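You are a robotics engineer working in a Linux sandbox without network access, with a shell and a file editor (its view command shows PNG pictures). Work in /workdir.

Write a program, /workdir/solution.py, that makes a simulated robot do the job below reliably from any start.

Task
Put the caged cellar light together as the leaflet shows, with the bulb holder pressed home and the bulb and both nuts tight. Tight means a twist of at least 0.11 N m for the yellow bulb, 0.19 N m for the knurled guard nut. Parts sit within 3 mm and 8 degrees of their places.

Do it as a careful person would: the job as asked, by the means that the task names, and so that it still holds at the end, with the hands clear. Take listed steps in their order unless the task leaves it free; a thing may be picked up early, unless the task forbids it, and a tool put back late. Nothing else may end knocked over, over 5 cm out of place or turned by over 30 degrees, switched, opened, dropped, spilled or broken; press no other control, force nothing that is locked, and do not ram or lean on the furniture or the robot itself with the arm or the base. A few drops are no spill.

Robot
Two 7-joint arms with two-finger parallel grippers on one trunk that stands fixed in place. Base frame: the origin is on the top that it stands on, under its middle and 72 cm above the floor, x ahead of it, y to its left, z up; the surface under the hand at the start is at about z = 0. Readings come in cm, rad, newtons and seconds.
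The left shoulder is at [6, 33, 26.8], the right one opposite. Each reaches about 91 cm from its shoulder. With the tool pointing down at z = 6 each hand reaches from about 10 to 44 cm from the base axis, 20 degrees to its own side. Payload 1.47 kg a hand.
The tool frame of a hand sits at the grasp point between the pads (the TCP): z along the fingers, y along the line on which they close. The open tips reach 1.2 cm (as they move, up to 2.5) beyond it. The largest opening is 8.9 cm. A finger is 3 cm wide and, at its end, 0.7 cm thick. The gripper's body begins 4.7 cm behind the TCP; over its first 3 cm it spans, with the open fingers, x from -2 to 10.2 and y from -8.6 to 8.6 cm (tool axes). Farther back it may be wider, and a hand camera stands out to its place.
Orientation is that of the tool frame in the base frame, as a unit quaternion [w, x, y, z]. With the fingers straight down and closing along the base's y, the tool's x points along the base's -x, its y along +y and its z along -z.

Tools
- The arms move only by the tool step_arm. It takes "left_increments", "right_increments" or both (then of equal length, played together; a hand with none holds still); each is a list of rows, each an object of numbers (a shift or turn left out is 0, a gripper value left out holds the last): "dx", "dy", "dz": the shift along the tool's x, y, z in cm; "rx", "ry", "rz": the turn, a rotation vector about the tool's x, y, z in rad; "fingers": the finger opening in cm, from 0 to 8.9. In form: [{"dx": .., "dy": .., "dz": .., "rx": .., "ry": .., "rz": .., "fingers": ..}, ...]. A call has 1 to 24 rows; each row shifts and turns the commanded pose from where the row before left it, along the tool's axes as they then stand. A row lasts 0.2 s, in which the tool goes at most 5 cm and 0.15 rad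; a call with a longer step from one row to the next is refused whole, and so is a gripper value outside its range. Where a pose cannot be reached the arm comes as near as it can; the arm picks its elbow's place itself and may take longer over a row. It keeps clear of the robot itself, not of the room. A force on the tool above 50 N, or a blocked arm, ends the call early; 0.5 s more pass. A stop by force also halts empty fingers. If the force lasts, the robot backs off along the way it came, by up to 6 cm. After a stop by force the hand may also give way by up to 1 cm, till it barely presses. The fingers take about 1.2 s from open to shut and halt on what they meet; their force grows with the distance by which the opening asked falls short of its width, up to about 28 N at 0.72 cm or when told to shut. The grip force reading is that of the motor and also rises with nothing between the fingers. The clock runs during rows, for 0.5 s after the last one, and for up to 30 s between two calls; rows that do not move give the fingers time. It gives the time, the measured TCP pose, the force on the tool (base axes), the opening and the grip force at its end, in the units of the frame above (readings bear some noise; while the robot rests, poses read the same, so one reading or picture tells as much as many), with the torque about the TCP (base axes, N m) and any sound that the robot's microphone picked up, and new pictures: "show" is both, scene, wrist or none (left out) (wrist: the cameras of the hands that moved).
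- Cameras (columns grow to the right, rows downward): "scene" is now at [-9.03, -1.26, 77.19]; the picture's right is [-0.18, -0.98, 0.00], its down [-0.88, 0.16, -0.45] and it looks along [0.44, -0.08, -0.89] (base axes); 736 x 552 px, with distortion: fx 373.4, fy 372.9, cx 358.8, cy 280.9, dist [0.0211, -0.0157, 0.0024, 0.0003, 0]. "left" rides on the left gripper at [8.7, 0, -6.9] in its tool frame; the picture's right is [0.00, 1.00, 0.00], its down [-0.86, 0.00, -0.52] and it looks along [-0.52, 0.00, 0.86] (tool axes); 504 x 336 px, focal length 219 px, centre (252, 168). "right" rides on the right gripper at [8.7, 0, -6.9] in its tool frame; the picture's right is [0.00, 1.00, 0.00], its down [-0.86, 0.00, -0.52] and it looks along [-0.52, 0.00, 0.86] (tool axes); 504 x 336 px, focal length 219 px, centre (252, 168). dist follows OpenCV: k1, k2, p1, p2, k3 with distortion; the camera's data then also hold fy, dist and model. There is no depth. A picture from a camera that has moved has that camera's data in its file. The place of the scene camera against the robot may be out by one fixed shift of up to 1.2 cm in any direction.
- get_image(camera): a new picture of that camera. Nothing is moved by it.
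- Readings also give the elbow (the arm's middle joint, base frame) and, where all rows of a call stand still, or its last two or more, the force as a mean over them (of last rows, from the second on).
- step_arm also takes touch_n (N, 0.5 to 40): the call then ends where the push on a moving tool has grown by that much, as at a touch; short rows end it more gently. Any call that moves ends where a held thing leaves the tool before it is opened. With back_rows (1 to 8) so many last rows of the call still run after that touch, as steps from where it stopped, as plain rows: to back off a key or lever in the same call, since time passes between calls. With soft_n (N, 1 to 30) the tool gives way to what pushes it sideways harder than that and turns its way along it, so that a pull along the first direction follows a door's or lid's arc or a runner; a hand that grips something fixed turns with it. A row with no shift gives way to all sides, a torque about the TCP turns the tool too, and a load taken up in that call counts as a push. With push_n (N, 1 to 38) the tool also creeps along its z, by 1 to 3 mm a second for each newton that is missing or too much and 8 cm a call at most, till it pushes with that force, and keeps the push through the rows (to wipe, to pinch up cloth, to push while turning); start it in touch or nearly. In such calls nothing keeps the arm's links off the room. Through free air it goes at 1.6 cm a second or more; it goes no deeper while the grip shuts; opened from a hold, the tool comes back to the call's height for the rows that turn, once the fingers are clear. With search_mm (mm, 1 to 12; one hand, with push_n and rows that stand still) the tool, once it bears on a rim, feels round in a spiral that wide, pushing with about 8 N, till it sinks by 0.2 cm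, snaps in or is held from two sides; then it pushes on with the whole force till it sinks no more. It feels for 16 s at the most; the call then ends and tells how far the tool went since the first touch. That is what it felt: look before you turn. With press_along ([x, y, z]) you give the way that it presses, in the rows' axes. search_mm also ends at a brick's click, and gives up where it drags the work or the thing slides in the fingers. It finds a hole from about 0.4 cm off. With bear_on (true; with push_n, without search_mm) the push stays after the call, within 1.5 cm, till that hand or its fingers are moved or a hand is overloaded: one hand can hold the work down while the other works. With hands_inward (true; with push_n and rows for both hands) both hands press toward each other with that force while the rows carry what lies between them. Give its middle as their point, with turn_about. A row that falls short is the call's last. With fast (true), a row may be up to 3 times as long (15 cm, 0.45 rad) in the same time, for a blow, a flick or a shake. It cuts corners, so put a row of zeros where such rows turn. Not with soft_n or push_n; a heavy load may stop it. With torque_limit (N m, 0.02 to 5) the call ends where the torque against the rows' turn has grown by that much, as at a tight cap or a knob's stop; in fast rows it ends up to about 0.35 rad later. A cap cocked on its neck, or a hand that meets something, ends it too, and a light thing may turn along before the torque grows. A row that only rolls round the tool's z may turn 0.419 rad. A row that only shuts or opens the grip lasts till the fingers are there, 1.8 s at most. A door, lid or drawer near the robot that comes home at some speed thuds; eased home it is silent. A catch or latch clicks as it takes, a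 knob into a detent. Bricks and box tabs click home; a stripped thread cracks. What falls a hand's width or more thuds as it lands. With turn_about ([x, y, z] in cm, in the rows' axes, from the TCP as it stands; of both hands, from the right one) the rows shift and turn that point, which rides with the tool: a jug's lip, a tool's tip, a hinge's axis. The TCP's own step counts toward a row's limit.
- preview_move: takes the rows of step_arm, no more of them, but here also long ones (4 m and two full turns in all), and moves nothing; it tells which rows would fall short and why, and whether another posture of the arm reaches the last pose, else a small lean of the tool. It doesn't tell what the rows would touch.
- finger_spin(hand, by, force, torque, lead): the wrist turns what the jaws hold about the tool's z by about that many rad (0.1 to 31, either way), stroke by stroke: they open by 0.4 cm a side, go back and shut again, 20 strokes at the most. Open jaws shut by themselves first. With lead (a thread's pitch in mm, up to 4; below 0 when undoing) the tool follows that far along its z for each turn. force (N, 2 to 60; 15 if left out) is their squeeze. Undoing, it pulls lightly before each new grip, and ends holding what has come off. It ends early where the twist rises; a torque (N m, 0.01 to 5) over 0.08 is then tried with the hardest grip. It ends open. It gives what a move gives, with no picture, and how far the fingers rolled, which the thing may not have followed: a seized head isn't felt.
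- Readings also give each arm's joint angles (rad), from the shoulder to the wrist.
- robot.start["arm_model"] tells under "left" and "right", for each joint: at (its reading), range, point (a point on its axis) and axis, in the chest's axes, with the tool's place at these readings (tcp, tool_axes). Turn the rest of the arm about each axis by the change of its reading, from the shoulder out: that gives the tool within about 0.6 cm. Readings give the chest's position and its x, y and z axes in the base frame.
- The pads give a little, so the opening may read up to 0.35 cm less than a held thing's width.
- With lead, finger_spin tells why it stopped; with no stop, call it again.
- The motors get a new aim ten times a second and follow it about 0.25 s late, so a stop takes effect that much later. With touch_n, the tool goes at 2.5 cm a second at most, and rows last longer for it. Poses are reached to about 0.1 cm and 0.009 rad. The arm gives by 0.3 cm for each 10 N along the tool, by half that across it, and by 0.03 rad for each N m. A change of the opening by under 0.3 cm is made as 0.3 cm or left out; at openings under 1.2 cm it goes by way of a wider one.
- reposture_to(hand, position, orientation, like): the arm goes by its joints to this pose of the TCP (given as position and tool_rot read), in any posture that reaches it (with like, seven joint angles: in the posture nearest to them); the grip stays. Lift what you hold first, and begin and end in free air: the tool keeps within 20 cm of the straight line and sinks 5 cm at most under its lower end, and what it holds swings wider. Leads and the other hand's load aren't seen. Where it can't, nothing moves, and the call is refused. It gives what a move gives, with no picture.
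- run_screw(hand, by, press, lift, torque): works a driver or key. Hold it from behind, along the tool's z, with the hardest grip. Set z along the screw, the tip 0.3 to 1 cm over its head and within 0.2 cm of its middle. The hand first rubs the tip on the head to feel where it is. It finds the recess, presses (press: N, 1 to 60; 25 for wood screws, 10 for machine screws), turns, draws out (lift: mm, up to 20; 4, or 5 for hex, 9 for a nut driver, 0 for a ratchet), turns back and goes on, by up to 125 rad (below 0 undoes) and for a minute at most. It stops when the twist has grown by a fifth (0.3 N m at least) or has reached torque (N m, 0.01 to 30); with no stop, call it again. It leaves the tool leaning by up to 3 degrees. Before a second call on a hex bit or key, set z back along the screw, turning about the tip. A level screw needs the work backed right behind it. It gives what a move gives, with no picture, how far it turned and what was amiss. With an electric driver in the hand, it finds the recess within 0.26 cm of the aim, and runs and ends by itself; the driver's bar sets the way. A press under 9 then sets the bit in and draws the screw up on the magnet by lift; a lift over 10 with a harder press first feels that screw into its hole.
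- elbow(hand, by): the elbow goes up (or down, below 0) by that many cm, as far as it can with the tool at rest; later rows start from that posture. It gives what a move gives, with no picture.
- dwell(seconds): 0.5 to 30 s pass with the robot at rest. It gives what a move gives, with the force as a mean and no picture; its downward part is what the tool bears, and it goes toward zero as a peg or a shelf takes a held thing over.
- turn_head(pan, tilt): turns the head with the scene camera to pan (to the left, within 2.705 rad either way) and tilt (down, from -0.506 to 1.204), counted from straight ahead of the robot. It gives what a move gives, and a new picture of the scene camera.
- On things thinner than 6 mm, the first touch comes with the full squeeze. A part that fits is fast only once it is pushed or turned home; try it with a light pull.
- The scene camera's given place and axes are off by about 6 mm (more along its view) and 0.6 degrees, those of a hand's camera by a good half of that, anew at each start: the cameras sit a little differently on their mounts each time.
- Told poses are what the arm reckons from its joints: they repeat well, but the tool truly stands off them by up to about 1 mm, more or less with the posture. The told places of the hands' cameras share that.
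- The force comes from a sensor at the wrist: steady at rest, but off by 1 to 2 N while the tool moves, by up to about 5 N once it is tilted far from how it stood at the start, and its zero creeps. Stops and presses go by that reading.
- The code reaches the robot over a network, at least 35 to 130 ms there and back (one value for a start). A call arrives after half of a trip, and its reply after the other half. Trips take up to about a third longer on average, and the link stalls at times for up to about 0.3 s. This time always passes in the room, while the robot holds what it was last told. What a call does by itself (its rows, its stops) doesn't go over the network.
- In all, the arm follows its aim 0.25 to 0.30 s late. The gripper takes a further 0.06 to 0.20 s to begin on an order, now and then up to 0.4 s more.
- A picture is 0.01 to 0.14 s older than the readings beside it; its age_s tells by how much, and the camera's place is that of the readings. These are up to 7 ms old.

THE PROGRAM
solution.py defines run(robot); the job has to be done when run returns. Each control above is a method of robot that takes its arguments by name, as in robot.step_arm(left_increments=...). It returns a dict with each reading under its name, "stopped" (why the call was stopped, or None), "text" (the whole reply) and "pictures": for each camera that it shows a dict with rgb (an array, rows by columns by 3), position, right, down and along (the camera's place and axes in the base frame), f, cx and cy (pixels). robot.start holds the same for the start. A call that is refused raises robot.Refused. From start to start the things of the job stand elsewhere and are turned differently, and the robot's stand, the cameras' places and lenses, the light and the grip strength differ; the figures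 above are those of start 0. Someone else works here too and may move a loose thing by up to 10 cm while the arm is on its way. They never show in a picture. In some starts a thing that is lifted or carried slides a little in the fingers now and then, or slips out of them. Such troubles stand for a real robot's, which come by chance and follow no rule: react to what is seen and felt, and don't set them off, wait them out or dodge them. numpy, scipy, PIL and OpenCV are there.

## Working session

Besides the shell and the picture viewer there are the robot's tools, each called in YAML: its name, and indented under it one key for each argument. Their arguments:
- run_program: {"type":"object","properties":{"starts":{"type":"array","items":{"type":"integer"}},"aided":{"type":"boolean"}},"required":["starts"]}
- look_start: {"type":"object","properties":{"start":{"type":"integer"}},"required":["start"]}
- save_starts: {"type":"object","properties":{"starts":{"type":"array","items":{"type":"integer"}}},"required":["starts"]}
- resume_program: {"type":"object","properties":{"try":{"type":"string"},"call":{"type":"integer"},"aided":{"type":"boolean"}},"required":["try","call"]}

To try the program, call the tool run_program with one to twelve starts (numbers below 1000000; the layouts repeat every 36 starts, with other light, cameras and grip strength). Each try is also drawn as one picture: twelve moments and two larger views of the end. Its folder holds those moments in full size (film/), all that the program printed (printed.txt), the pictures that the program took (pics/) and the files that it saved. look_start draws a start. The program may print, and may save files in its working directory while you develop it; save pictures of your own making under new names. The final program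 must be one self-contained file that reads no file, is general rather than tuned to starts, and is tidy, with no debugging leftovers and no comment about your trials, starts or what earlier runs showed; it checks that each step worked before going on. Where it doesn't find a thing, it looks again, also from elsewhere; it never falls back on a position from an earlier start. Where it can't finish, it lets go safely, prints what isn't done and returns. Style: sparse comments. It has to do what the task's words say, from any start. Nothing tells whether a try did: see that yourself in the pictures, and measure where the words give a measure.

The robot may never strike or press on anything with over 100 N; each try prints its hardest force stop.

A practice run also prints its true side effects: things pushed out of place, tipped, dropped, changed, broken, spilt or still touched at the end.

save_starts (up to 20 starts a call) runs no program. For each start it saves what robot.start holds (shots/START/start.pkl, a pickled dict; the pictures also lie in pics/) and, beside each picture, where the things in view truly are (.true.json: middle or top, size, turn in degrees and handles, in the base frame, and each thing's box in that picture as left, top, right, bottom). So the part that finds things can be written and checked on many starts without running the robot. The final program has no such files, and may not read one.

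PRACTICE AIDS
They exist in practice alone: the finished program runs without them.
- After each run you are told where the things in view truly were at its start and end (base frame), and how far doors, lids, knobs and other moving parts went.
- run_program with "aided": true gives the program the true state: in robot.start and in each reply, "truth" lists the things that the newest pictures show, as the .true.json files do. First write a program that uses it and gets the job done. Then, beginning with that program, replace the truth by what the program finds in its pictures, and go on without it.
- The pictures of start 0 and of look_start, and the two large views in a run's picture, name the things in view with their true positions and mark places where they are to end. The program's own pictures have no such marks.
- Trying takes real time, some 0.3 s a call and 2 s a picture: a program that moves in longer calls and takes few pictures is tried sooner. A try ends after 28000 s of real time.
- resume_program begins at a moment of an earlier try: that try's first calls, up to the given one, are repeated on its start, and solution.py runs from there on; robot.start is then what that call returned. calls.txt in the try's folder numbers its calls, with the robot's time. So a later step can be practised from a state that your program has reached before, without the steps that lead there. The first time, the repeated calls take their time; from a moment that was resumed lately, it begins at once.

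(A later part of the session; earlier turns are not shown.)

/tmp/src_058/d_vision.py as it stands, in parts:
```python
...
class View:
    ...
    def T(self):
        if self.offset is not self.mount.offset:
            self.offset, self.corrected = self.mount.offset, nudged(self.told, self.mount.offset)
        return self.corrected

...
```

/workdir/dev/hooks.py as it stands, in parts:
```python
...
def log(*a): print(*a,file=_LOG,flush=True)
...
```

View /tmp/m.png

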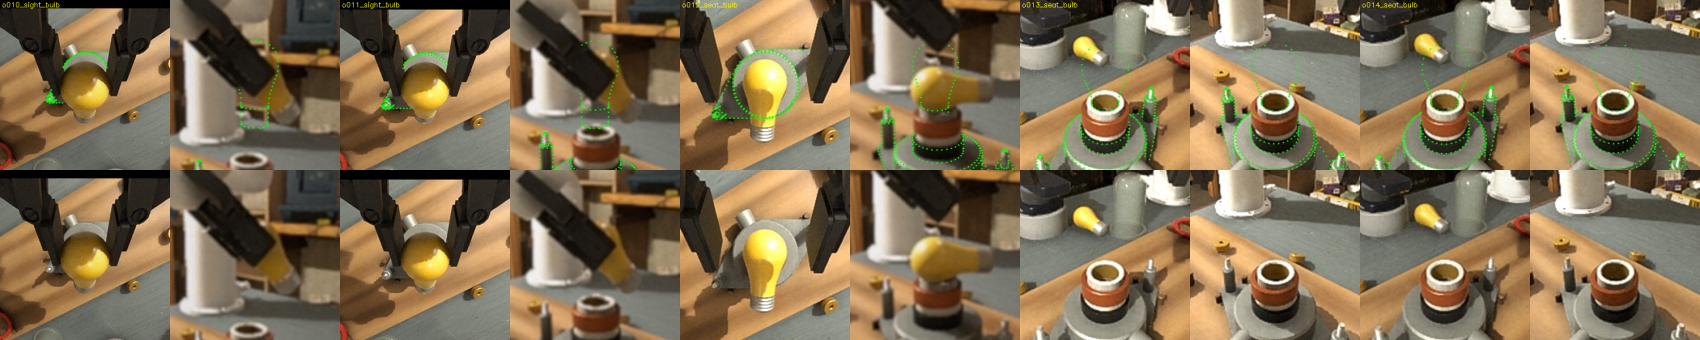

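```bash
cd /workdir && python - <<'EOF'
import re,glob,collections,numpy as np
np.set_printoptions(precision=2,suppress=True,linewidth=200)
S=collections.defaultdict(list); T=collections.defaultdict(list); L=collections.defaultdict(list)
for f in sorted(glob.glob('runs/0[45][468]_start*/log.txt')):
    if '054' in f or '056' in f: continue
    for l in open(f):
        m=re.match(r'SIGHT (.*?) rel.*like \[(.*?)\].* (o\d+)',l)
        if m:
            v=list(map(float,m[2].split())); S[m[1].split()[-1]].append((v+[np.nan])[:2]+[f[5:-8]+m[3]])
        m=re.match(r'SEAT (.*?) \[.*like ([\d.]+) \d (\w+)?.* (o\d+)',l)
        if m and m[3]!='False': T[m[1].split()[-1]].append((float(m[2]),f[5:-8]+m[4]))
        m=re.match(r'LOCATED (.*?) \[.*like ([\d.]+) (o\d+)',l)
        if m: L[m[1].split()[-1]].append((float(m[2]),f[5:-8]+m[3]))
for k,v in S.items():
    a=np.array([x[:2] for x in v],float); mean=np.nanmean(a,1)
    print(k,len(v),'own',np.nanpercentile(a[:,0],[0,2,10,50]),'watch',np.nanpercentile(a[:,1],[0,2,10,50]),'mean',np.percentile(mean,[0,2,10,50]),[(v[i][2],v[i][:2]) for i in np.argsort(mean)[:4]])
for name,D in(('SEAT',T),('LOC',L)):
  for k,v in D.items(): print(name,k,len(v),np.percentile([x[0] for x in v],[0,2,10,50]),sorted(v)[:4])
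EOF
```

```text
holder 92 own [0.21 0.21 0.26 0.41] watch [0.18 0.19 0.28 0.4 ] mean [0.26 0.29 0.31 0.39] [('058_start81o003', [0.34, 0.18]), ('058_start81o002', [0.37, 0.19]), ('044_start11o003', [0.29, 0.29]), ('044_start11o002', [0.23, 0.35])]
collar 99 own [0.35 0.38 0.39 0.46] watch [0.09 0.13 0.17 0.25] mean [0.28 0.28 0.3  0.35] [('046_start15o007', [0.48, 0.09]), ('046_start22o006', [0.36, 0.21]), ('046_start15o006', [0.47, 0.1]), ('044_start2o007', [0.44, 0.14])]
bulb 93 own [0.24 0.25 0.29 0.4 ] watch [0.06 0.15 0.22 0.31] mean [0.17 0.24 0.3  0.36] [('058_start98o011', [0.29, 0.06]), ('058_start98o010', [0.28, 0.1]), ('048_start69o010', [0.25, 0.24]), ('048_start69o011', [0.25, 0.27])]
gasket 240 own [0.3  0.34 0.37 0.43] watch [0.2  0.23 0.28 0.47] mean [0.26 0.33 0.36 0.44] [('048_start48o017', [0.32, 0.2]), ('048_start41o020', [0.35, 0.27]), ('048_start49o018', [0.39, 0.23]), ('044_start0o018', [0.4, 0.23])]
globe 132 own [0.21 0.24 0.27 0.33] watch [0.14 0.17 0.21 0.28] mean [0.21 0.22 0.25 0.3 ] [('058_start90o023', [0.27, 0.14]), ('044_start10o027', [0.26, 0.17]), ('058_start88o023', [0.27, 0.16]), ('058_start85o024', [0.26, 0.18])]
guard 128 own [0.33 0.35 0.37 0.42] watch [0.26 0.28 0.31 0.38] mean [0.32 0.33 0.35 0.41] [('046_start4o030', [0.35, 0.28]), ('046_start4o031', [0.36, 0.29]), ('046_start4o028', [0.39, 0.26]), ('044_start8o031', [0.38, 0.28])]
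nut 168 own [0.31 0.32 0.36 0.43] watch [0.01 0.02 0.04 0.12] mean [0.17 0.19 0.23 0.27] [('048_start41o035', [0.32, 0.03]), ('058_start81o044', [0.33, 0.03]), ('048_start48o036', [0.35, 0.03]), ('048_start48o038', [0.35, 0.04])]
SEAT holder 46 [0.38 0.42 0.46 0.53] [(0.38, '058_start98o004'), (0.42, '058_start96o004'), (0.44, '046_start14o004'), (0.44, '058_start81o004')]
SEAT collar 46 [0.33 0.35 0.36 0.41] [(0.33, '058_start98o008'), (0.35, '046_start4o009'), (0.35, '048_start69o008'), (0.35, '058_start81o008')]
SEAT bulb 87 [0.26 0.48 0.5  0.54] [(0.26, '058_start98o012'), (0.48, '044_start11o012'), (0.48, '046_start25o012'), (0.48, '048_start49o013')]
SEAT gasket 42 [0.17 0.19 0.28 0.46] [(0.17, '048_start57o021'), (0.2, '048_start57o022'), (0.24, '048_start49o021'), (0.28, '046_start24o022')]
SEAT globe 39 [0.31 0.31 0.32 0.35] [(0.31, '046_start23o031'), (0.31, '046_start25o027'), (0.31, '048_start71o028'), (0.31, '058_start72o027')]
SEAT guard 38 [0.33 0.36 0.37 0.44] [(0.33, '046_start4o032'), (0.37, '044_start7o033'), (0.37, '044_start8o032'), (0.37, '048_start41o033')]
SEAT nut 185 [0.04 0.07 0.41 0.54] [(0.04, '046_start22o042'), (0.04, '046_start22o043'), (0.04, '046_start25o036'), (0.06, '048_start57o039')]
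LOC holder 53 [0.38 0.41 0.47 0.53] [(0.38, '058_start81o001'), (0.41, '046_start15o001'), (0.43, '058_start90o001'), (0.46, '044_start6o001')]
LOC collar 49 [0.38 0.4  0.5  0.58] [(0.38, '048_start51o005'), (0.4, '048_start71o005'), (0.41, '046_start15o005'), (0.49, '048_start57o005')]
LOC bulb 67 [0.44 0.47 0.5  0.54] [(0.44, '058_start90o009'), (0.47, '044_start4o011'), (0.47, '058_start81o009'), (0.48, '044_start4o010')]
LOC gasket 47 [0.57 0.58 0.6  0.62] [(0.57, '058_start96o015'), (0.58, '044_start6o014'), (0.58, '044_start8o014'), (0.59, '048_start41o017')]
LOC globe 60 [0.32 0.34 0.37 0.42] [(0.32, '044_start8o023'), (0.34, '058_start96o024'), (0.36, '046_start24o023'), (0.37, '046_start17o023')]
LOC guard 39 [0.41 0.43 0.47 0.52] [(0.41, '058_start81o027'), (0.43, '044_start6o030'), (0.44, '048_start48o026'), (0.44, '058_start85o028')]
LOC nut 104 [0.31 0.4  0.46 0.53] [(0.31, '058_start100o056'), (0.36, '044_start11o037'), (0.4, '044_start3o034'), (0.4, '044_start7o039')]
```

```bash
cd /workdir && wc -l src/*.py
```

```text
   326 src/a_geometry.py
   159 src/b_models.py
    93 src/c_kinematics.py
   249 src/d_vision.py
   424 src/e_arm.py
   136 src/f_search.py
   333 src/g_grasps.py
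   170 src/h_rig.py
   369 src/i_job.py
  2259 total
```

```bash
cd /workdir && cat src/f_search.py
```

```text
from e_arm import *  # build: drop

SURE = 0.3


def lattice(centre, reach, grid):
    axes = [c + grid * np.arange(-int(r / grid), int(r / grid) + 1) for c, r in zip(centre, np.broadcast_to(reach, 2))]
    return np.stack(np.meshgrid(*axes, indexing='ij'), -1)


def level(xy, z):
    return np.concatenate([xy, np.broadcast_to(z, xy.shape[:-1])[..., None]], -1)


@functools.cache
def board_heights():
    xy = lattice((0, 0), (11, 31), 0.2)
    heights = np.zeros(xy.shape[:2])
    for z in (BOARD_TOP, 1.87, 2.0, 3.2, 4.22, 5.5):
        heights[np.minimum(BOARD.distance(level(xy, z - 0.1)), BASE.distance(level(xy, z - 0.1))) < 0] = z
    return heights


def ground(board, points):
    """The height of the table, the board or what is fixed on it under the points."""
    heights = board_heights()
    i, j = np.moveaxis((local(board.T, points)[..., :2] + (11.1, 31.1)) / 0.2, -1, 0).astype(int)
    return heights[np.clip(i, 0, heights.shape[0] - 1), np.clip(j, 0, heights.shape[1] - 1)]


def peaks(scores, places, count, apart):
    """For each of the best places, its two best pairs of attitude and place."""
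    best = scores.max(0)
    for _ in range(count):
        gaps = np.linalg.norm(places[:, :2] - places[best.argmax(), :2], axis=1)
        if np.isinf(best.max()):
            return
        near = np.flatnonzero(gaps < 1.1)
        yield [(a, near[scores[a, near].argmax()]) for a in np.argsort(-scores[:, near].max(1))[:2]]
        best[gaps < apart] = -np.inf


def standing_guesses(shape, yaws, xy, grid, views, others, count):
    """Likely poses of something large that stands on the table."""
    places = level(xy.reshape(-1, 2), shape.middle[2])
    sights, turns = [np.ones(len(places), bool)] * len(views), [turn(Z, yaw) for yaw in yaws]
    scores = np.array([sweep(shape, R, places, views, sights, grid) for R in turns])
    return [pose(places[j] - turns[a] @ shape.middle, turns[a]) for (a, j), _ in peaks(scores, places, count, 3)]


def resting_guesses(shape, tilts, xy, grid, board, views, others, count):
    """Likely poses, in pairs, of a round part that lies about."""
    places = level(xy.reshape(-1, 2), 0.0)
    places[:, 2] = ground(board, places) + min(shape.middle[2], shape.high[0])
    sights = np.array([view.shows(places, others) for view in views])
    keep = sights.any(0) & (np.min([t.distance(places + 0.3 * Z, 1) for t in others], 0) > 0)
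    if shape.colour:
        radius, maps = shape.high[0], [view.colour_map(shape.colour) for view in views]
        spot, around = np.r_[circle(0.5 * radius, 0)[0], circle(0.85 * radius, 0)[0]], circle(1.5 * radius + 0.8, 0)[0]
        votes = sum(sight * (view.answers(m, 0, spot, places) - view.answers(m, 0, around, places))
                    for view, sight, m in zip(views, sights, maps)) * keep / (sights.sum(0) + 0.7)
        near = 0.3 * (shape.high[2] - shape.low[2]) + 0.9
        blobs = [j for (_, j), in peaks(votes[None], places, count, near + 1) if votes[j] >= 0.4 * votes.max()]
        keep &= np.linalg.norm(places[:, None, :2] - places[blobs, :2], axis=2).min(1) < near
    places, sights = places[keep], sights[:, keep]
    if not len(places):
        return []
    skin, turns, middles = shape.skin - shape.middle, [], []
    for tilt in tilts:
        steps = int(np.pi * np.sin(np.radians(tilt)) * np.linalg.norm(skin, axis=1).max() / grid) + 1
        for R in (turn(Z, 360 * k / steps) @ turn(Y, tilt) for k in range(steps)):
            low = skin @ R.T
            low = low[np.argsort(low[:, 2])[:60]]
            turns.append(R)
            middles.append(level(places[:, :2], (ground(board, places[:, None] + low) - low[:, 2]).max(1)))
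    scores = np.array([sweep(shape, R, middle, views, sights, grid) for R, middle in zip(turns, middles)])
    return [[pose(middles[a][j] - turns[a] @ shape.middle, turns[a]) for a, j in pair]
            for pair in peaks(scores, places, count, 2.5)]


def overlaps(thing, others):
    points = apply(thing.T, thing.shape.skin)
    return any(t.distance(points, 0).min() < -1.3 or t.shape is thing.shape and norm(t.middle - thing.middle) < 1.6
               for t in others)


def search(part, centre, reach, board, views, others):
    """The likeliest pose of the part within reach of the centre, and how like the part it looks."""
    others = [t for t in others if t is not part]
    grid, wide = 0.25 + 0.075 * part.size, np.max(reach) > 3
    xy, best, score = lattice(centre[:2], reach, grid), None, 0.0
    for tilts in (part.tilts[:1], part.tilts[1:]) if wide else [part.tilts]:
        pairs = resting_guesses(part.core, tilts, xy, grid, board, views, others, 3 if wide else 1)
        for T in itertools.chain(*pairs, [] if part.T is None else [part.T]):
            thing = Thing(part.core, T)
            fit([Unknown([thing], (1, 1, 0.5, 0.3, 0.3, 0.3))], views, others)
            found = 0 if overlaps(thing, others) else likeness(thing, views, others)
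            if found > score:
                best, score = thing.T, found
        if score > 1.35 * SURE:
            break
    return (keyed_pose(part, best, board, views, others) if score and part.key else best), score


def keyed_pose(part, T, board, views, others):
    """Pose T turned about the part's axis to fit its key; upright, and with no key seen, it is square to the board."""
    T = pose(T[:3, 3], swing(Z, T[:3, 2]) @ board.T[:3, :3])
    scores = {a: likeness(Thing(part.key, T @ pose(R=turn(Z, a))), views, [*others, Thing(part.core, T)])
              + 0.12 * (a == 0 and T[2, 2] > 0.95) for a in range(-88, 92, 4)}
    thing = Thing(part.shape, T @ pose(R=turn(Z, max(scores, key=scores.get))))
    fit([Unknown([thing], (0.5, 0.5, 0.3, 0.1, 0.1, 0.05))], views, others)
    return thing.T


def settle(part, board, views, others, reaches=(3, 2, 2)):
    """Fits a part that lies about; one that nearly stands or nearly touches the ground is taken to do so."""
    up = Z * np.sign(part.axis[2])
    slack = 0.5, 0.5, 0.2, 0.08, 0.08, 0.03
    if angle(part.axis, up) < 4 + 8 / part.size:
        R, skin = swing(part.axis, up) @ part.T[:3, :3], part.core.skin
        T = pose(part.middle - R @ part.shape.middle, R)
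        skin = apply(T, skin)
        gap = (skin[:, 2] - ground(board, skin)).min()
        if abs(gap) < 0.4:
            part.T, slack = shifted(T, -gap * Z), (0.5, 0.5, 0.01, 0.002, 0.002, 0.03)
    fit([Unknown([part], slack)], views, others, reaches)


def slide_guesses(part, pinch, views):
    """Likely poses of a part that has slid and turned between the pads; these close along the y of `pinch`."""
    slides = lattice((0, 0), 1.6, 0.25).reshape(-1, 2) @ pinch[:3, [0, 2]].T
    turns = [turn(pinch[:3, 1], a) for a in range(-28, 29, 7)]
    starts = [pose(pinch[:3, 3] + R @ (part.T[:3, 3] - pinch[:3, 3]), R @ part.T[:3, :3]) for R in turns]
    scores = np.array([sweep(part.shape, T[:3, :3], apply(T, part.shape.middle) + slides, views,
                             [np.ones(len(slides), bool)] * len(views), 0.2) for T in starts])
    return [shifted(starts[a], slides[scores[a].argmax()]) for a in {4, *np.argsort(-scores.max(1))[:2]}]
```

```bash
cd /workdir && cat src/e_arm.py
```

```text
from d_vision import *  # build: drop

DOWN = np.diag([-1.0, 1.0, -1.0])
CAMERA = pose((8.7, 0, -6.9), np.array([[0, 1, 0], [-0.856, 0, -0.517], [-0.517, 0, 0.856]]).T)
GIVE = np.array([0.015, 0.015, 0.03])
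ROW = 'dx', 'dy', 'dz', 'rx', 'ry', 'rz'
# Parked, an arm leans away from the work and turns the bulge of its shoulder away from it.
PARKED = np.array([-2.2, 0.25, 1.55, 1.58, -0.25, 1.55, 0])
# Spheres round the wrist and the hand, in the tool frame.
HAND_BALLS = np.array([(9.3, 0, -8.3), (0, 3.5, -5), (0, -3.5, -5), (0, 0, -0.5)]), np.array([3.2, 4, 4, 3.5])


class Trouble(Exception):
    """A step did not go as planned."""


class Refusal(Trouble):
    """The robot would not make a move."""


class Cramped(Trouble):
    """There is no grasp for a part as it lies."""


def spare_room(points, needs, obstacles, enough=2.0):
    """For each set of points, the least distance to an obstacle beyond what the points need."""
    spare, within = np.full(len(points), enough), enough + np.max(needs)
    columns = np.ascontiguousarray(points.transpose(0, 2, 1))
    low, high = columns.min(2) - within, columns.max(2) + within
    for thing in obstacles:
        box = apply(thing.T, thing.shape.corners)
        near = ((box.min(0) < high) & (box.max(0) > low)).all(1)
        if near.any():
            spare[near] = np.minimum(spare[near], (thing.distance(points[near], within) - needs).min(1))
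    return spare


def carried(tools, points):
    return points @ tools[:, :3, :3].transpose(0, 2, 1) + tools[:, None, :3, 3]


def hand_room(tools, width, obstacles, load=None):
    """Spare room of the hand, and of the points that it carries, at each tool pose."""
    _, points, needs = hand(width)
    if load is not None:
        points, needs = np.r_[points, load], np.r_[needs, np.zeros(len(load))]
    spare = spare_room(carried(tools, points[::7]), needs[::7], obstacles)
    free = spare > -0.5
    if free.any():
        spare[free] = spare_room(carried(tools[free], points), needs, obstacles)
    return spare


def steps(start, goal, stride):
    count = int(max(norm(goal[:3, 3] - start[:3, 3]) / stride, norm(turn_between(start, goal)) / 0.1)) + 1
    return [between(start, goal, (k + 1) / count) for k in range(count)]


def ranked(postures, costs):
    """The postures that are of use and differ from each other, the best first."""
    kept = []
    for k in np.argsort(costs):
        if np.isfinite(costs[k]) and all(np.abs(postures[k] - q).max() > 0.5 for q in kept):
            kept.append(postures[k])
    return kept


class Arm:
    """One arm: where it is, where it may go, and the calls that take it there."""

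    def __init__(self, rig, side):
        self.rig, self.side = rig, side
        start = rig.robot.start
        chest = pose(start['chest position'], np.transpose(start['chest axes']))
        self.linkage = Linkage(start['arm_model'][side], chest)
        self.mount, self.caution, self.shunned = Mount(), 0.0, []
        self.held, self.grip, self.span = None, None, 0.0
        self.aimed, self.idle_force = self.pose, np.zeros(3)

    def read(self, name):
        return np.array(self.rig.state[f'{self.side}_{name}'])

    @property
    def other(self):
        return next(arm for arm in self.rig.arms if arm is not self)

    @property
    def pose(self):
        return pose(self.read('position'), Rotation.from_quat(np.roll(self.read('tool_rot'), -1)).as_matrix())

    @property
    def joints(self):
        return self.read('joint angles')

    @property
    def width(self):
        return float(self.read('width'))

    @property
    def push(self):
        return self.read('ft_force') - self.idle_force

    def twist(self, point):
        """The torque on the hand about the upright line through the point."""
        return (self.read('wrist_torque') + np.cross(self.pose[:3, 3] - point, self.push) / 100)[2]

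    @property
    def load(self):
        return apply(self.grip, self.held.shape.skin) if self.held else None

    def hold(self, part, grip):
        """Notes that the fingers have shut on the part; they centre it and square it to the grip that was meant."""
        self.held, self.span = part, self.width
        self.grip = shifted(grip, (local(self.pose, part.middle) - apply(grip, part.shape.middle)) * (1, 0, 1))
        part.T = self.pose @ self.grip

    def lose(self):
        part, self.held = self.held, None
        part.T, part.left_at = None, part.middle
        raise Trouble(f'the {part.name} has left the hand')

    def body(self, q=None):
        """The hand and the links as obstacles, now or in posture q."""
        balls, tools = self.linkage.balls(self.joints if q is None else q)
        return [Thing(hand(self.width)[0], self.pose if q is None else tools[0]),
                Thing(Shape([Balls(balls[0], Linkage.RADII + self.other.caution)]), np.eye(4))]

    def obstacles(self, alone=False):
        """What this arm has to keep clear of; `alone` takes the other arm as parked."""
        things = [t for t in self.rig.things if t.T is not None and t is not self.held]
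        return things + self.other.body(PARKED if alone else None)

    def tool_room(self, tools, obstacles):
        """Spare room of the hand and of its load, which keeps farther off the robot than off other things."""
        room = hand_room(tools, self.width, obstacles, self.load)
        if not self.held:
            return room
        robot = [self.rig.mast, *(arm.linkage.column for arm in self.rig.arms)]
        return np.minimum(room, spare_room(carried(tools, self.load[::3]), 2.2 + self.caution, robot))

    def links_room(self, q, obstacles):
        """Spare room of the links against the obstacles, and of the wrist and the hand against the robot."""
        balls, tools = self.linkage.balls(q)
        outer = np.concatenate([balls[:, 7:], carried(tools, HAND_BALLS[0])], 1)
        radii = np.r_[Linkage.RADII[7:], HAND_BALLS[1]]
        gaps = np.linalg.norm(outer[:, 3:, None] - balls[:, None, :8], axis=-1) - radii[3:, None] - Linkage.RADII[:8]
        links = [t for t in obstacles if isinstance(t.shape.bodies[0], Balls)]
        own = [gaps.min((1, 2)), spare_room(outer, radii, [arm.linkage.column for arm in self.rig.arms], 4.0)]
        if self.caution:
            own.append(spare_room(balls, Linkage.RADII, [self.rig.mast], 4.0))
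        return np.minimum.reduce([spare_room(balls, Linkage.RADII, obstacles, 4.0), np.min(own, 0) - 0.5 * self.caution,
                                  spare_room(outer[:, -4:], radii[-4:], links, 4.0)])

    def postures(self, paths, obstacles, seeds=4):
        """For each path of tool poses, some first postures and the cost of following it from them."""
        count = len(paths)
        starts = np.concatenate([self.linkage.seeds(paths[:, 0], seeds), np.tile(self.joints, (count, 1, 1))], 1)
        paths = np.repeat(paths, seeds + 1, 0)
        q, cost = starts.reshape(-1, 7), np.zeros(len(paths))
        live, first = np.arange(len(paths)), np.zeros((len(paths), 7))
        for k in range(paths.shape[1]):
            reached, fine = self.linkage.solve(paths[live, k], q)
            if k:
                fine &= np.abs(reached - q).max(1) < 1.3
            else:
                first = reached
            room = self.links_room(reached, obstacles)
            fine &= room > 0.3
            closeness = 0.15 * (4 - room) + 1.3 * np.maximum(2.2 - room, 0)
            cost[live] = np.maximum(cost[live], self.linkage.strain(reached) + closeness)
            cost[live[~fine]] = np.inf
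            live, q = live[fine], reached[fine]
            if not len(live):
                break
        across = np.maximum(-paths[:, 0, 1, 3] * np.sign(self.linkage.shoulder[1]), 0)
        cost += 0.04 * np.abs(first - self.joints).sum(1) + 0.025 * across + self.rig.whims(len(cost))
        cost += sum(2.0 * (np.abs(first - q).max(1) < 0.4) for q in self.shunned)
        return first.reshape(count, -1, 7), cost.reshape(count, -1)

    def efforts(self, paths, obstacles, seeds=4):
        return self.postures(paths, obstacles, seeds)[1].min(1)

    def postures_for(self, path, obstacles):
        q, cost = self.postures(np.array([path]), obstacles, 12)
        return ranked(q[0], cost[0])

    def passable(self, a, b, obstacles):
        q = np.linspace(a, b, int(np.abs(b - a).max() / 0.05) + 2)
        room = self.links_room(q, obstacles)
        if room.min() < min(0.5, room[0]) - 0.2:
            return False
        tools = self.linkage.chain(q)[2]
        room = self.tool_room(tools, obstacles)
        gone = np.r_[0, np.cumsum(np.linalg.norm(np.diff(tools[:, :3, 3], axis=0), axis=1))]
        needed = np.minimum(np.minimum(room[0] + 0.15 * gone, room[-1] + 0.15 * (gone[-1] - gone)), 1.9) - 0.2
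        return bool((room >= needed).all())

    def raised(self, q, by):
        return self.linkage.solve(shifted(self.linkage.chain(q)[2][0], by * Z), q)[0][0]

    def aloft(self, q, obstacles):
        """A posture above all that may lie about to which there is a free way from q, straight up or aslant."""
        tool, canopy = self.linkage.chain(q)[2][0], [self.rig.canopy]
        for ways in [Z], circle(0.35, 1, count=8)[0], circle(0.8, 1, count=8)[0], circle(1.5, 1, count=8)[0]:
            reached, found = np.tile(q, (len(ways), 1)), {}
            for by in np.arange(0, 30, 2.5):
                reached, fine = self.linkage.solve(np.array([shifted(tool, by * way) for way in ways]), reached)
                balls, tools = self.linkage.balls(reached)
                room = np.minimum(self.tool_room(tools, canopy), spare_room(balls, Linkage.RADII, canopy))
                free = fine & (room > 1.5)
                if free.any():
                    free[free] = self.tool_room(tools[free], obstacles) > 0.2
                found = {k: reached[k] for k in np.flatnonzero(free)} | found
                if len(found) >= fine.sum():
                    break
            for end in sorted(found.values(), key=lambda end: -self.links_room(end, obstacles)[0]):
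                if self.passable(q, end, obstacles):
                    return end

    def detour(self, start, end, obstacles):
        """Postures from start to end, found in a web of chance ones whose links are checked as they are needed."""
        chance = self.rig.chance
        nodes = start + chance.uniform(-0.2, 1.2, (500, 1)).clip(0, 1) * (end - start)
        nodes += chance.normal(0, chance.uniform(0.05, 0.7, (500, 1)), (500, 7))
        nodes = nodes.clip(*0.93 * self.linkage.range.T)
        tools = self.linkage.chain(nodes)[2]
        inside = (tools[:, 0, 3] > 0) & (tools[:, 2, 3] < 60)
        if self.held:
            inside &= np.abs(local(self.rig.board.T, tools[:, :3, 3])[:, 1]) < 30
        nodes = nodes[inside & (self.links_room(nodes, obstacles) > 1.5) & (self.tool_room(tools, obstacles) > 1.9)]
        nodes = np.r_[[start, end], nodes]
        free = functools.cache(lambda a, b: self.passable(nodes[a], nodes[b], obstacles))
        costs = np.linalg.norm((nodes[:, None] - nodes) * (1, 1.5, 1, 1.2, 0.6, 0.6, 0.3), axis=2) ** 1.7
        for _ in range(200):
            onward, path = dijkstra(costs, indices=1, return_predecessors=True)[1], [0]
            while path[-1] > 1 or len(path) == 1:
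                path.append(onward[path[-1]])
            if path[-1] < 0:
                return
            blocked = [(a, b) for a, b in zip(path, path[1:]) if not free(a, b)]
            for a, b in blocked:
                costs[a, b] = costs[b, a] = 0
            if not blocked:
                stops = [0]
                while stops[-1] != 1:
                    stops.append(next(b for b in reversed(path) if free(stops[-1], b)))
                return list(nodes[stops])

    def route(self, goal, high):
        """Postures by which the joints get to the goal without meeting anything."""
        start, end, obstacles = self.joints, goal, self.obstacles()
        if high:
            start, end = self.aloft(start, obstacles), self.aloft(end, obstacles)
            if start is None or end is None:
                return
            obstacles.append(self.rig.canopy)
        for by in 0, 6, 14:
            stops = [start, self.raised((start + end) / 2, by), end] if by else [start, end]
            if all(self.passable(a, b, obstacles) for a, b in zip(stops, stops[1:])):
                return [*stops, goal]
        stops = self.detour(start, end, obstacles)
        return stops and [*stops, goal]

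    def take_care(self):
        """Keeps farther off the robot's body from now on, which the robot has found the arm too near."""
        self.caution = min(self.caution + 1.2, 3.0)

    def call(self, control, goal, **arguments):
        """Works a control that is to end at the goal, and keeps track of the pose that the arm is told to hold."""
        try:
            self.rig.state = getattr(self.rig.robot, control)(**arguments)
        except self.rig.robot.Refused as refusal:
            raise Refusal(f'{control} was refused: {refusal}')
        if 'out of reach' in self.rig.state['text']:
            self.take_care()
        now, way = self.pose, goal[:3, 3] - self.aimed[:3, 3]
        likely = shifted(now, -now[:3, :3] @ (GIVE * (self.push @ now[:3, :3])))
        if self.rig.state['stopped'] and norm(way) > 0.01:
            goal = between(self.aimed, goal, (now[:3, 3] - self.aimed[:3, 3]) @ way / norm(way) ** 2)
        lost = norm(goal[:3, 3] - likely[:3, 3]) > 0.18 or norm(turn_between(goal, now)) > 0.025
        self.aimed = goal if not lost else likely if norm(self.push) > 3 else now
        if self.held:
            self.held.T = now @ self.grip
            if self.width < 0.55 * self.span or 'left the tool' in (self.rig.state['stopped'] or ''):
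                self.lose()
        return self.rig.state['stopped']

    def swing_to(self, q, depth=0):
        tools = self.linkage.chain(np.linspace(self.joints, q, 13))[2]
        points = tools[:, :3, 3]
        bulge = np.linalg.norm(points - np.linspace(points[0], points[-1], 13), axis=1).max()
        if depth < 3 and (bulge > 14 or points[:, 2].min() < min(points[0, 2], points[-1, 2]) - 3):
            self.swing_to((self.joints + q) / 2, depth + 1)
            return self.swing_to(q, depth + 1)
        quaternion = np.roll(Rotation.from_matrix(tools[-1, :3, :3]).as_quat(), 1)
        try:
            stopped = self.call('reposture_to', tools[-1], hand=self.side, position=points[-1].tolist(),
                                orientation=quaternion.tolist(), like=q.tolist())
        except Refusal:
            if 'fall short' in self.rig.robot.preview_move(**self.rows(tools[1:]))['text']:
                self.take_care()
                raise
            stopped = self.follow([step for a, b in zip(tools, tools[1:]) for step in steps(a, b, 2.0)], touch_n=15)
        if stopped:
            raise Trouble(f'the {self.side} arm was stopped: {stopped}')
        self.idle_force = self.read('ft_force')

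    def back_out(self):
        """Leaves a tight place in a straight line, the way that keeps most room."""
        back, obstacles = -self.aimed[:3, 2], self.obstacles()
        ways = [Z, back, unit(Z + back), *unit(circle(1, 1.5, count=8)[0])]
        paths = np.array([[shifted(self.aimed, by * way) for by in np.arange(0.5, 8.1, 0.5)] for way in ways])
        room = np.array([hand_room(path, self.width, obstacles, self.load) for path in paths])
        q, fine = self.linkage.solve(paths[:, -1], np.tile(self.joints, (len(ways), 1)))
        merit = 3 * np.minimum(room.min(1), 0.3) + np.minimum(room[:, -1], self.links_room(q, obstacles))
        self.follow(paths[(merit + np.array(ways)[:, 2] - 9 * ~fine).argmax()], touch_n=8)

    def go(self, goals):
        """Goes to the first of the postures to which there is a free way, high over the work if there is one."""
        for high, goal in itertools.product((True, False), goals[:3]):
            route = self.route(goal, high)
            if route:
                for last, stop in zip([self.joints, *route], route):
                    if np.abs(stop - last).max() > 0.01:
                        self.swing_to(stop)
                return True

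    def travel(self, goals):
        for attempt in range(3 * bool(goals)):
            if attempt:
                self.back_out()
            if self.go(goals):
                return
        self.shunned += goals[:3]
        raise Trouble(f'the {self.side} arm finds no free way')

    @property
    def parking(self):
        return [np.r_[PARKED[:6], self.joints[6].clip(-2.6, 2.6)]]

    def park(self):
        """Takes the arm out of the way if it can; where the other one blocks it, that goes first."""
        with contextlib.suppress(Trouble):
            if np.abs(self.joints - PARKED)[:6].max() > 0.25 and not self.go(self.parking):
                if not self.other.held:
                    self.other.go(self.other.parking)
                self.travel([*self.parking, PARKED])

    def step_aside(self):
        """Draws the hand up and toward its own side, so that what it holds stays over the table."""
        aside = shifted(self.pose, (3, 18 * np.sign(self.linkage.shoulder[1]), 8))
        self.travel(self.postures_for([aside], self.obstacles()))

    def rows(self, path):
        stops = [self.aimed, *path]
        rows = [np.r_[local(a, b[:3, 3]), turn_between(a, b) @ a[:3, :3]].round(6) for a, b in zip(stops, stops[1:])]
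        return {f'{self.side}_increments': [dict(zip(ROW, row.tolist())) for row in rows]}

    def follow(self, path, **options):
        """Takes the tool through the poses, one to a row; tells why it was stopped, if it was."""
        for k in range(0, len(path), 24):
            stopped = self.call('step_arm', path[k:k + 24][-1], **self.rows(path[k:k + 24]), **options)
            if stopped:
                return stopped

    def move(self, goal, stride=2.0, **options):
        return self.follow(steps(self.aimed, goal, stride), **options)

    def lift(self, by, stride=1.0, **options):
        return self.move(shifted(self.aimed, by * Z), stride, **options)

    def press(self, force, **options):
        self.follow([self.aimed] * 6, push_n=force, press_along=(-self.aimed[2, :3]).tolist(), **options)

    def unload(self):
        """Takes back the give of the arm after it has pushed."""
        for _ in range(2):
            if norm(self.push) > 3:
                self.move(pose(self.pose[:3, 3], self.aimed[:3, :3]), 0.3)

    def open_aloft(self, width):
        if abs(self.width - width) > 0.3:
            q = self.aloft(self.joints, self.obstacles())
            if q is not None and np.abs(q - self.joints).max() > 0.01:
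                self.swing_to(q)
            self.fingers(width)

    def fingers(self, width):
        self.call('step_arm', self.aimed, **{f'{self.side}_increments': [{'fingers': float(np.clip(width, 0, OPEN))}]})
        return self.width

    def view(self, reply):
        return View(reply['pictures'][self.side], self.mount, self.pose, self.width, self.other.body())

    def picture(self):
        return self.view(self.rig.robot.get_image(camera=self.side))

    def viewpoints(self, points, distance, elevation, bearing=None, keep_off=()):
        """The postures with the best free view of the points from near the wished place."""
        target, obstacles = np.mean(points, 0), self.obstacles() + list(keep_off)
        wishes = np.array([*itertools.product((0, 4, 9), (0, -12, 12, -24, 24), range(0, 360, 20), range(0, 360, 90))])
        wishes = wishes[np.abs(wishes[:, 1] + elevation - 52) < 38]
        cost = 0.08 * wishes[:, 0] + 0.03 * np.abs(wishes[:, 1]) + 0.1 * (wishes[:, 3] > 0)
        if bearing is None:
            cost += 0.002 * np.abs(wrapped(wishes[:, 2] - heading(self.linkage.shoulder - target), 360))
        else:
            cost += 0.012 * np.abs(wrapped(wishes[:, 2:3] - bearing, 360)).min(1)
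        found, totals = [], []
        for batch in np.array_split(np.argsort(cost), len(cost) // 60):
            if cost[batch[0]] > min(totals, default=np.inf) - 0.5:
                break
            farther, higher, around, roll = wishes[batch].T
            facing = Rotation.from_euler('ZYZ', np.c_[around, -90 - elevation - higher, roll - 90], True).as_matrix()
            cameras = poses(target - (distance + farther)[:, None] * facing[..., 2], facing @ turn(X, -8))
            tools = cameras @ inverse(CAMERA)
            free = hand_room(tools, self.width, obstacles) > 1.9
            if not free.any():
                continue
            q, effort = self.postures(tools[free, None], obstacles)
            hidden = [np.mean(np.any([t.hides(points, eye) for t in obstacles if t.shape.opaque], 0)) if fine else 1
                      for eye, fine in zip(cameras[free, :3, 3], np.isfinite(effort).any(1))]
            found += list(q[np.arange(len(q)), effort.argmin(1)])
            totals += list(cost[batch][free] + effort.min(1) + 4 * np.array(hidden))
        return ranked(found, totals)
```

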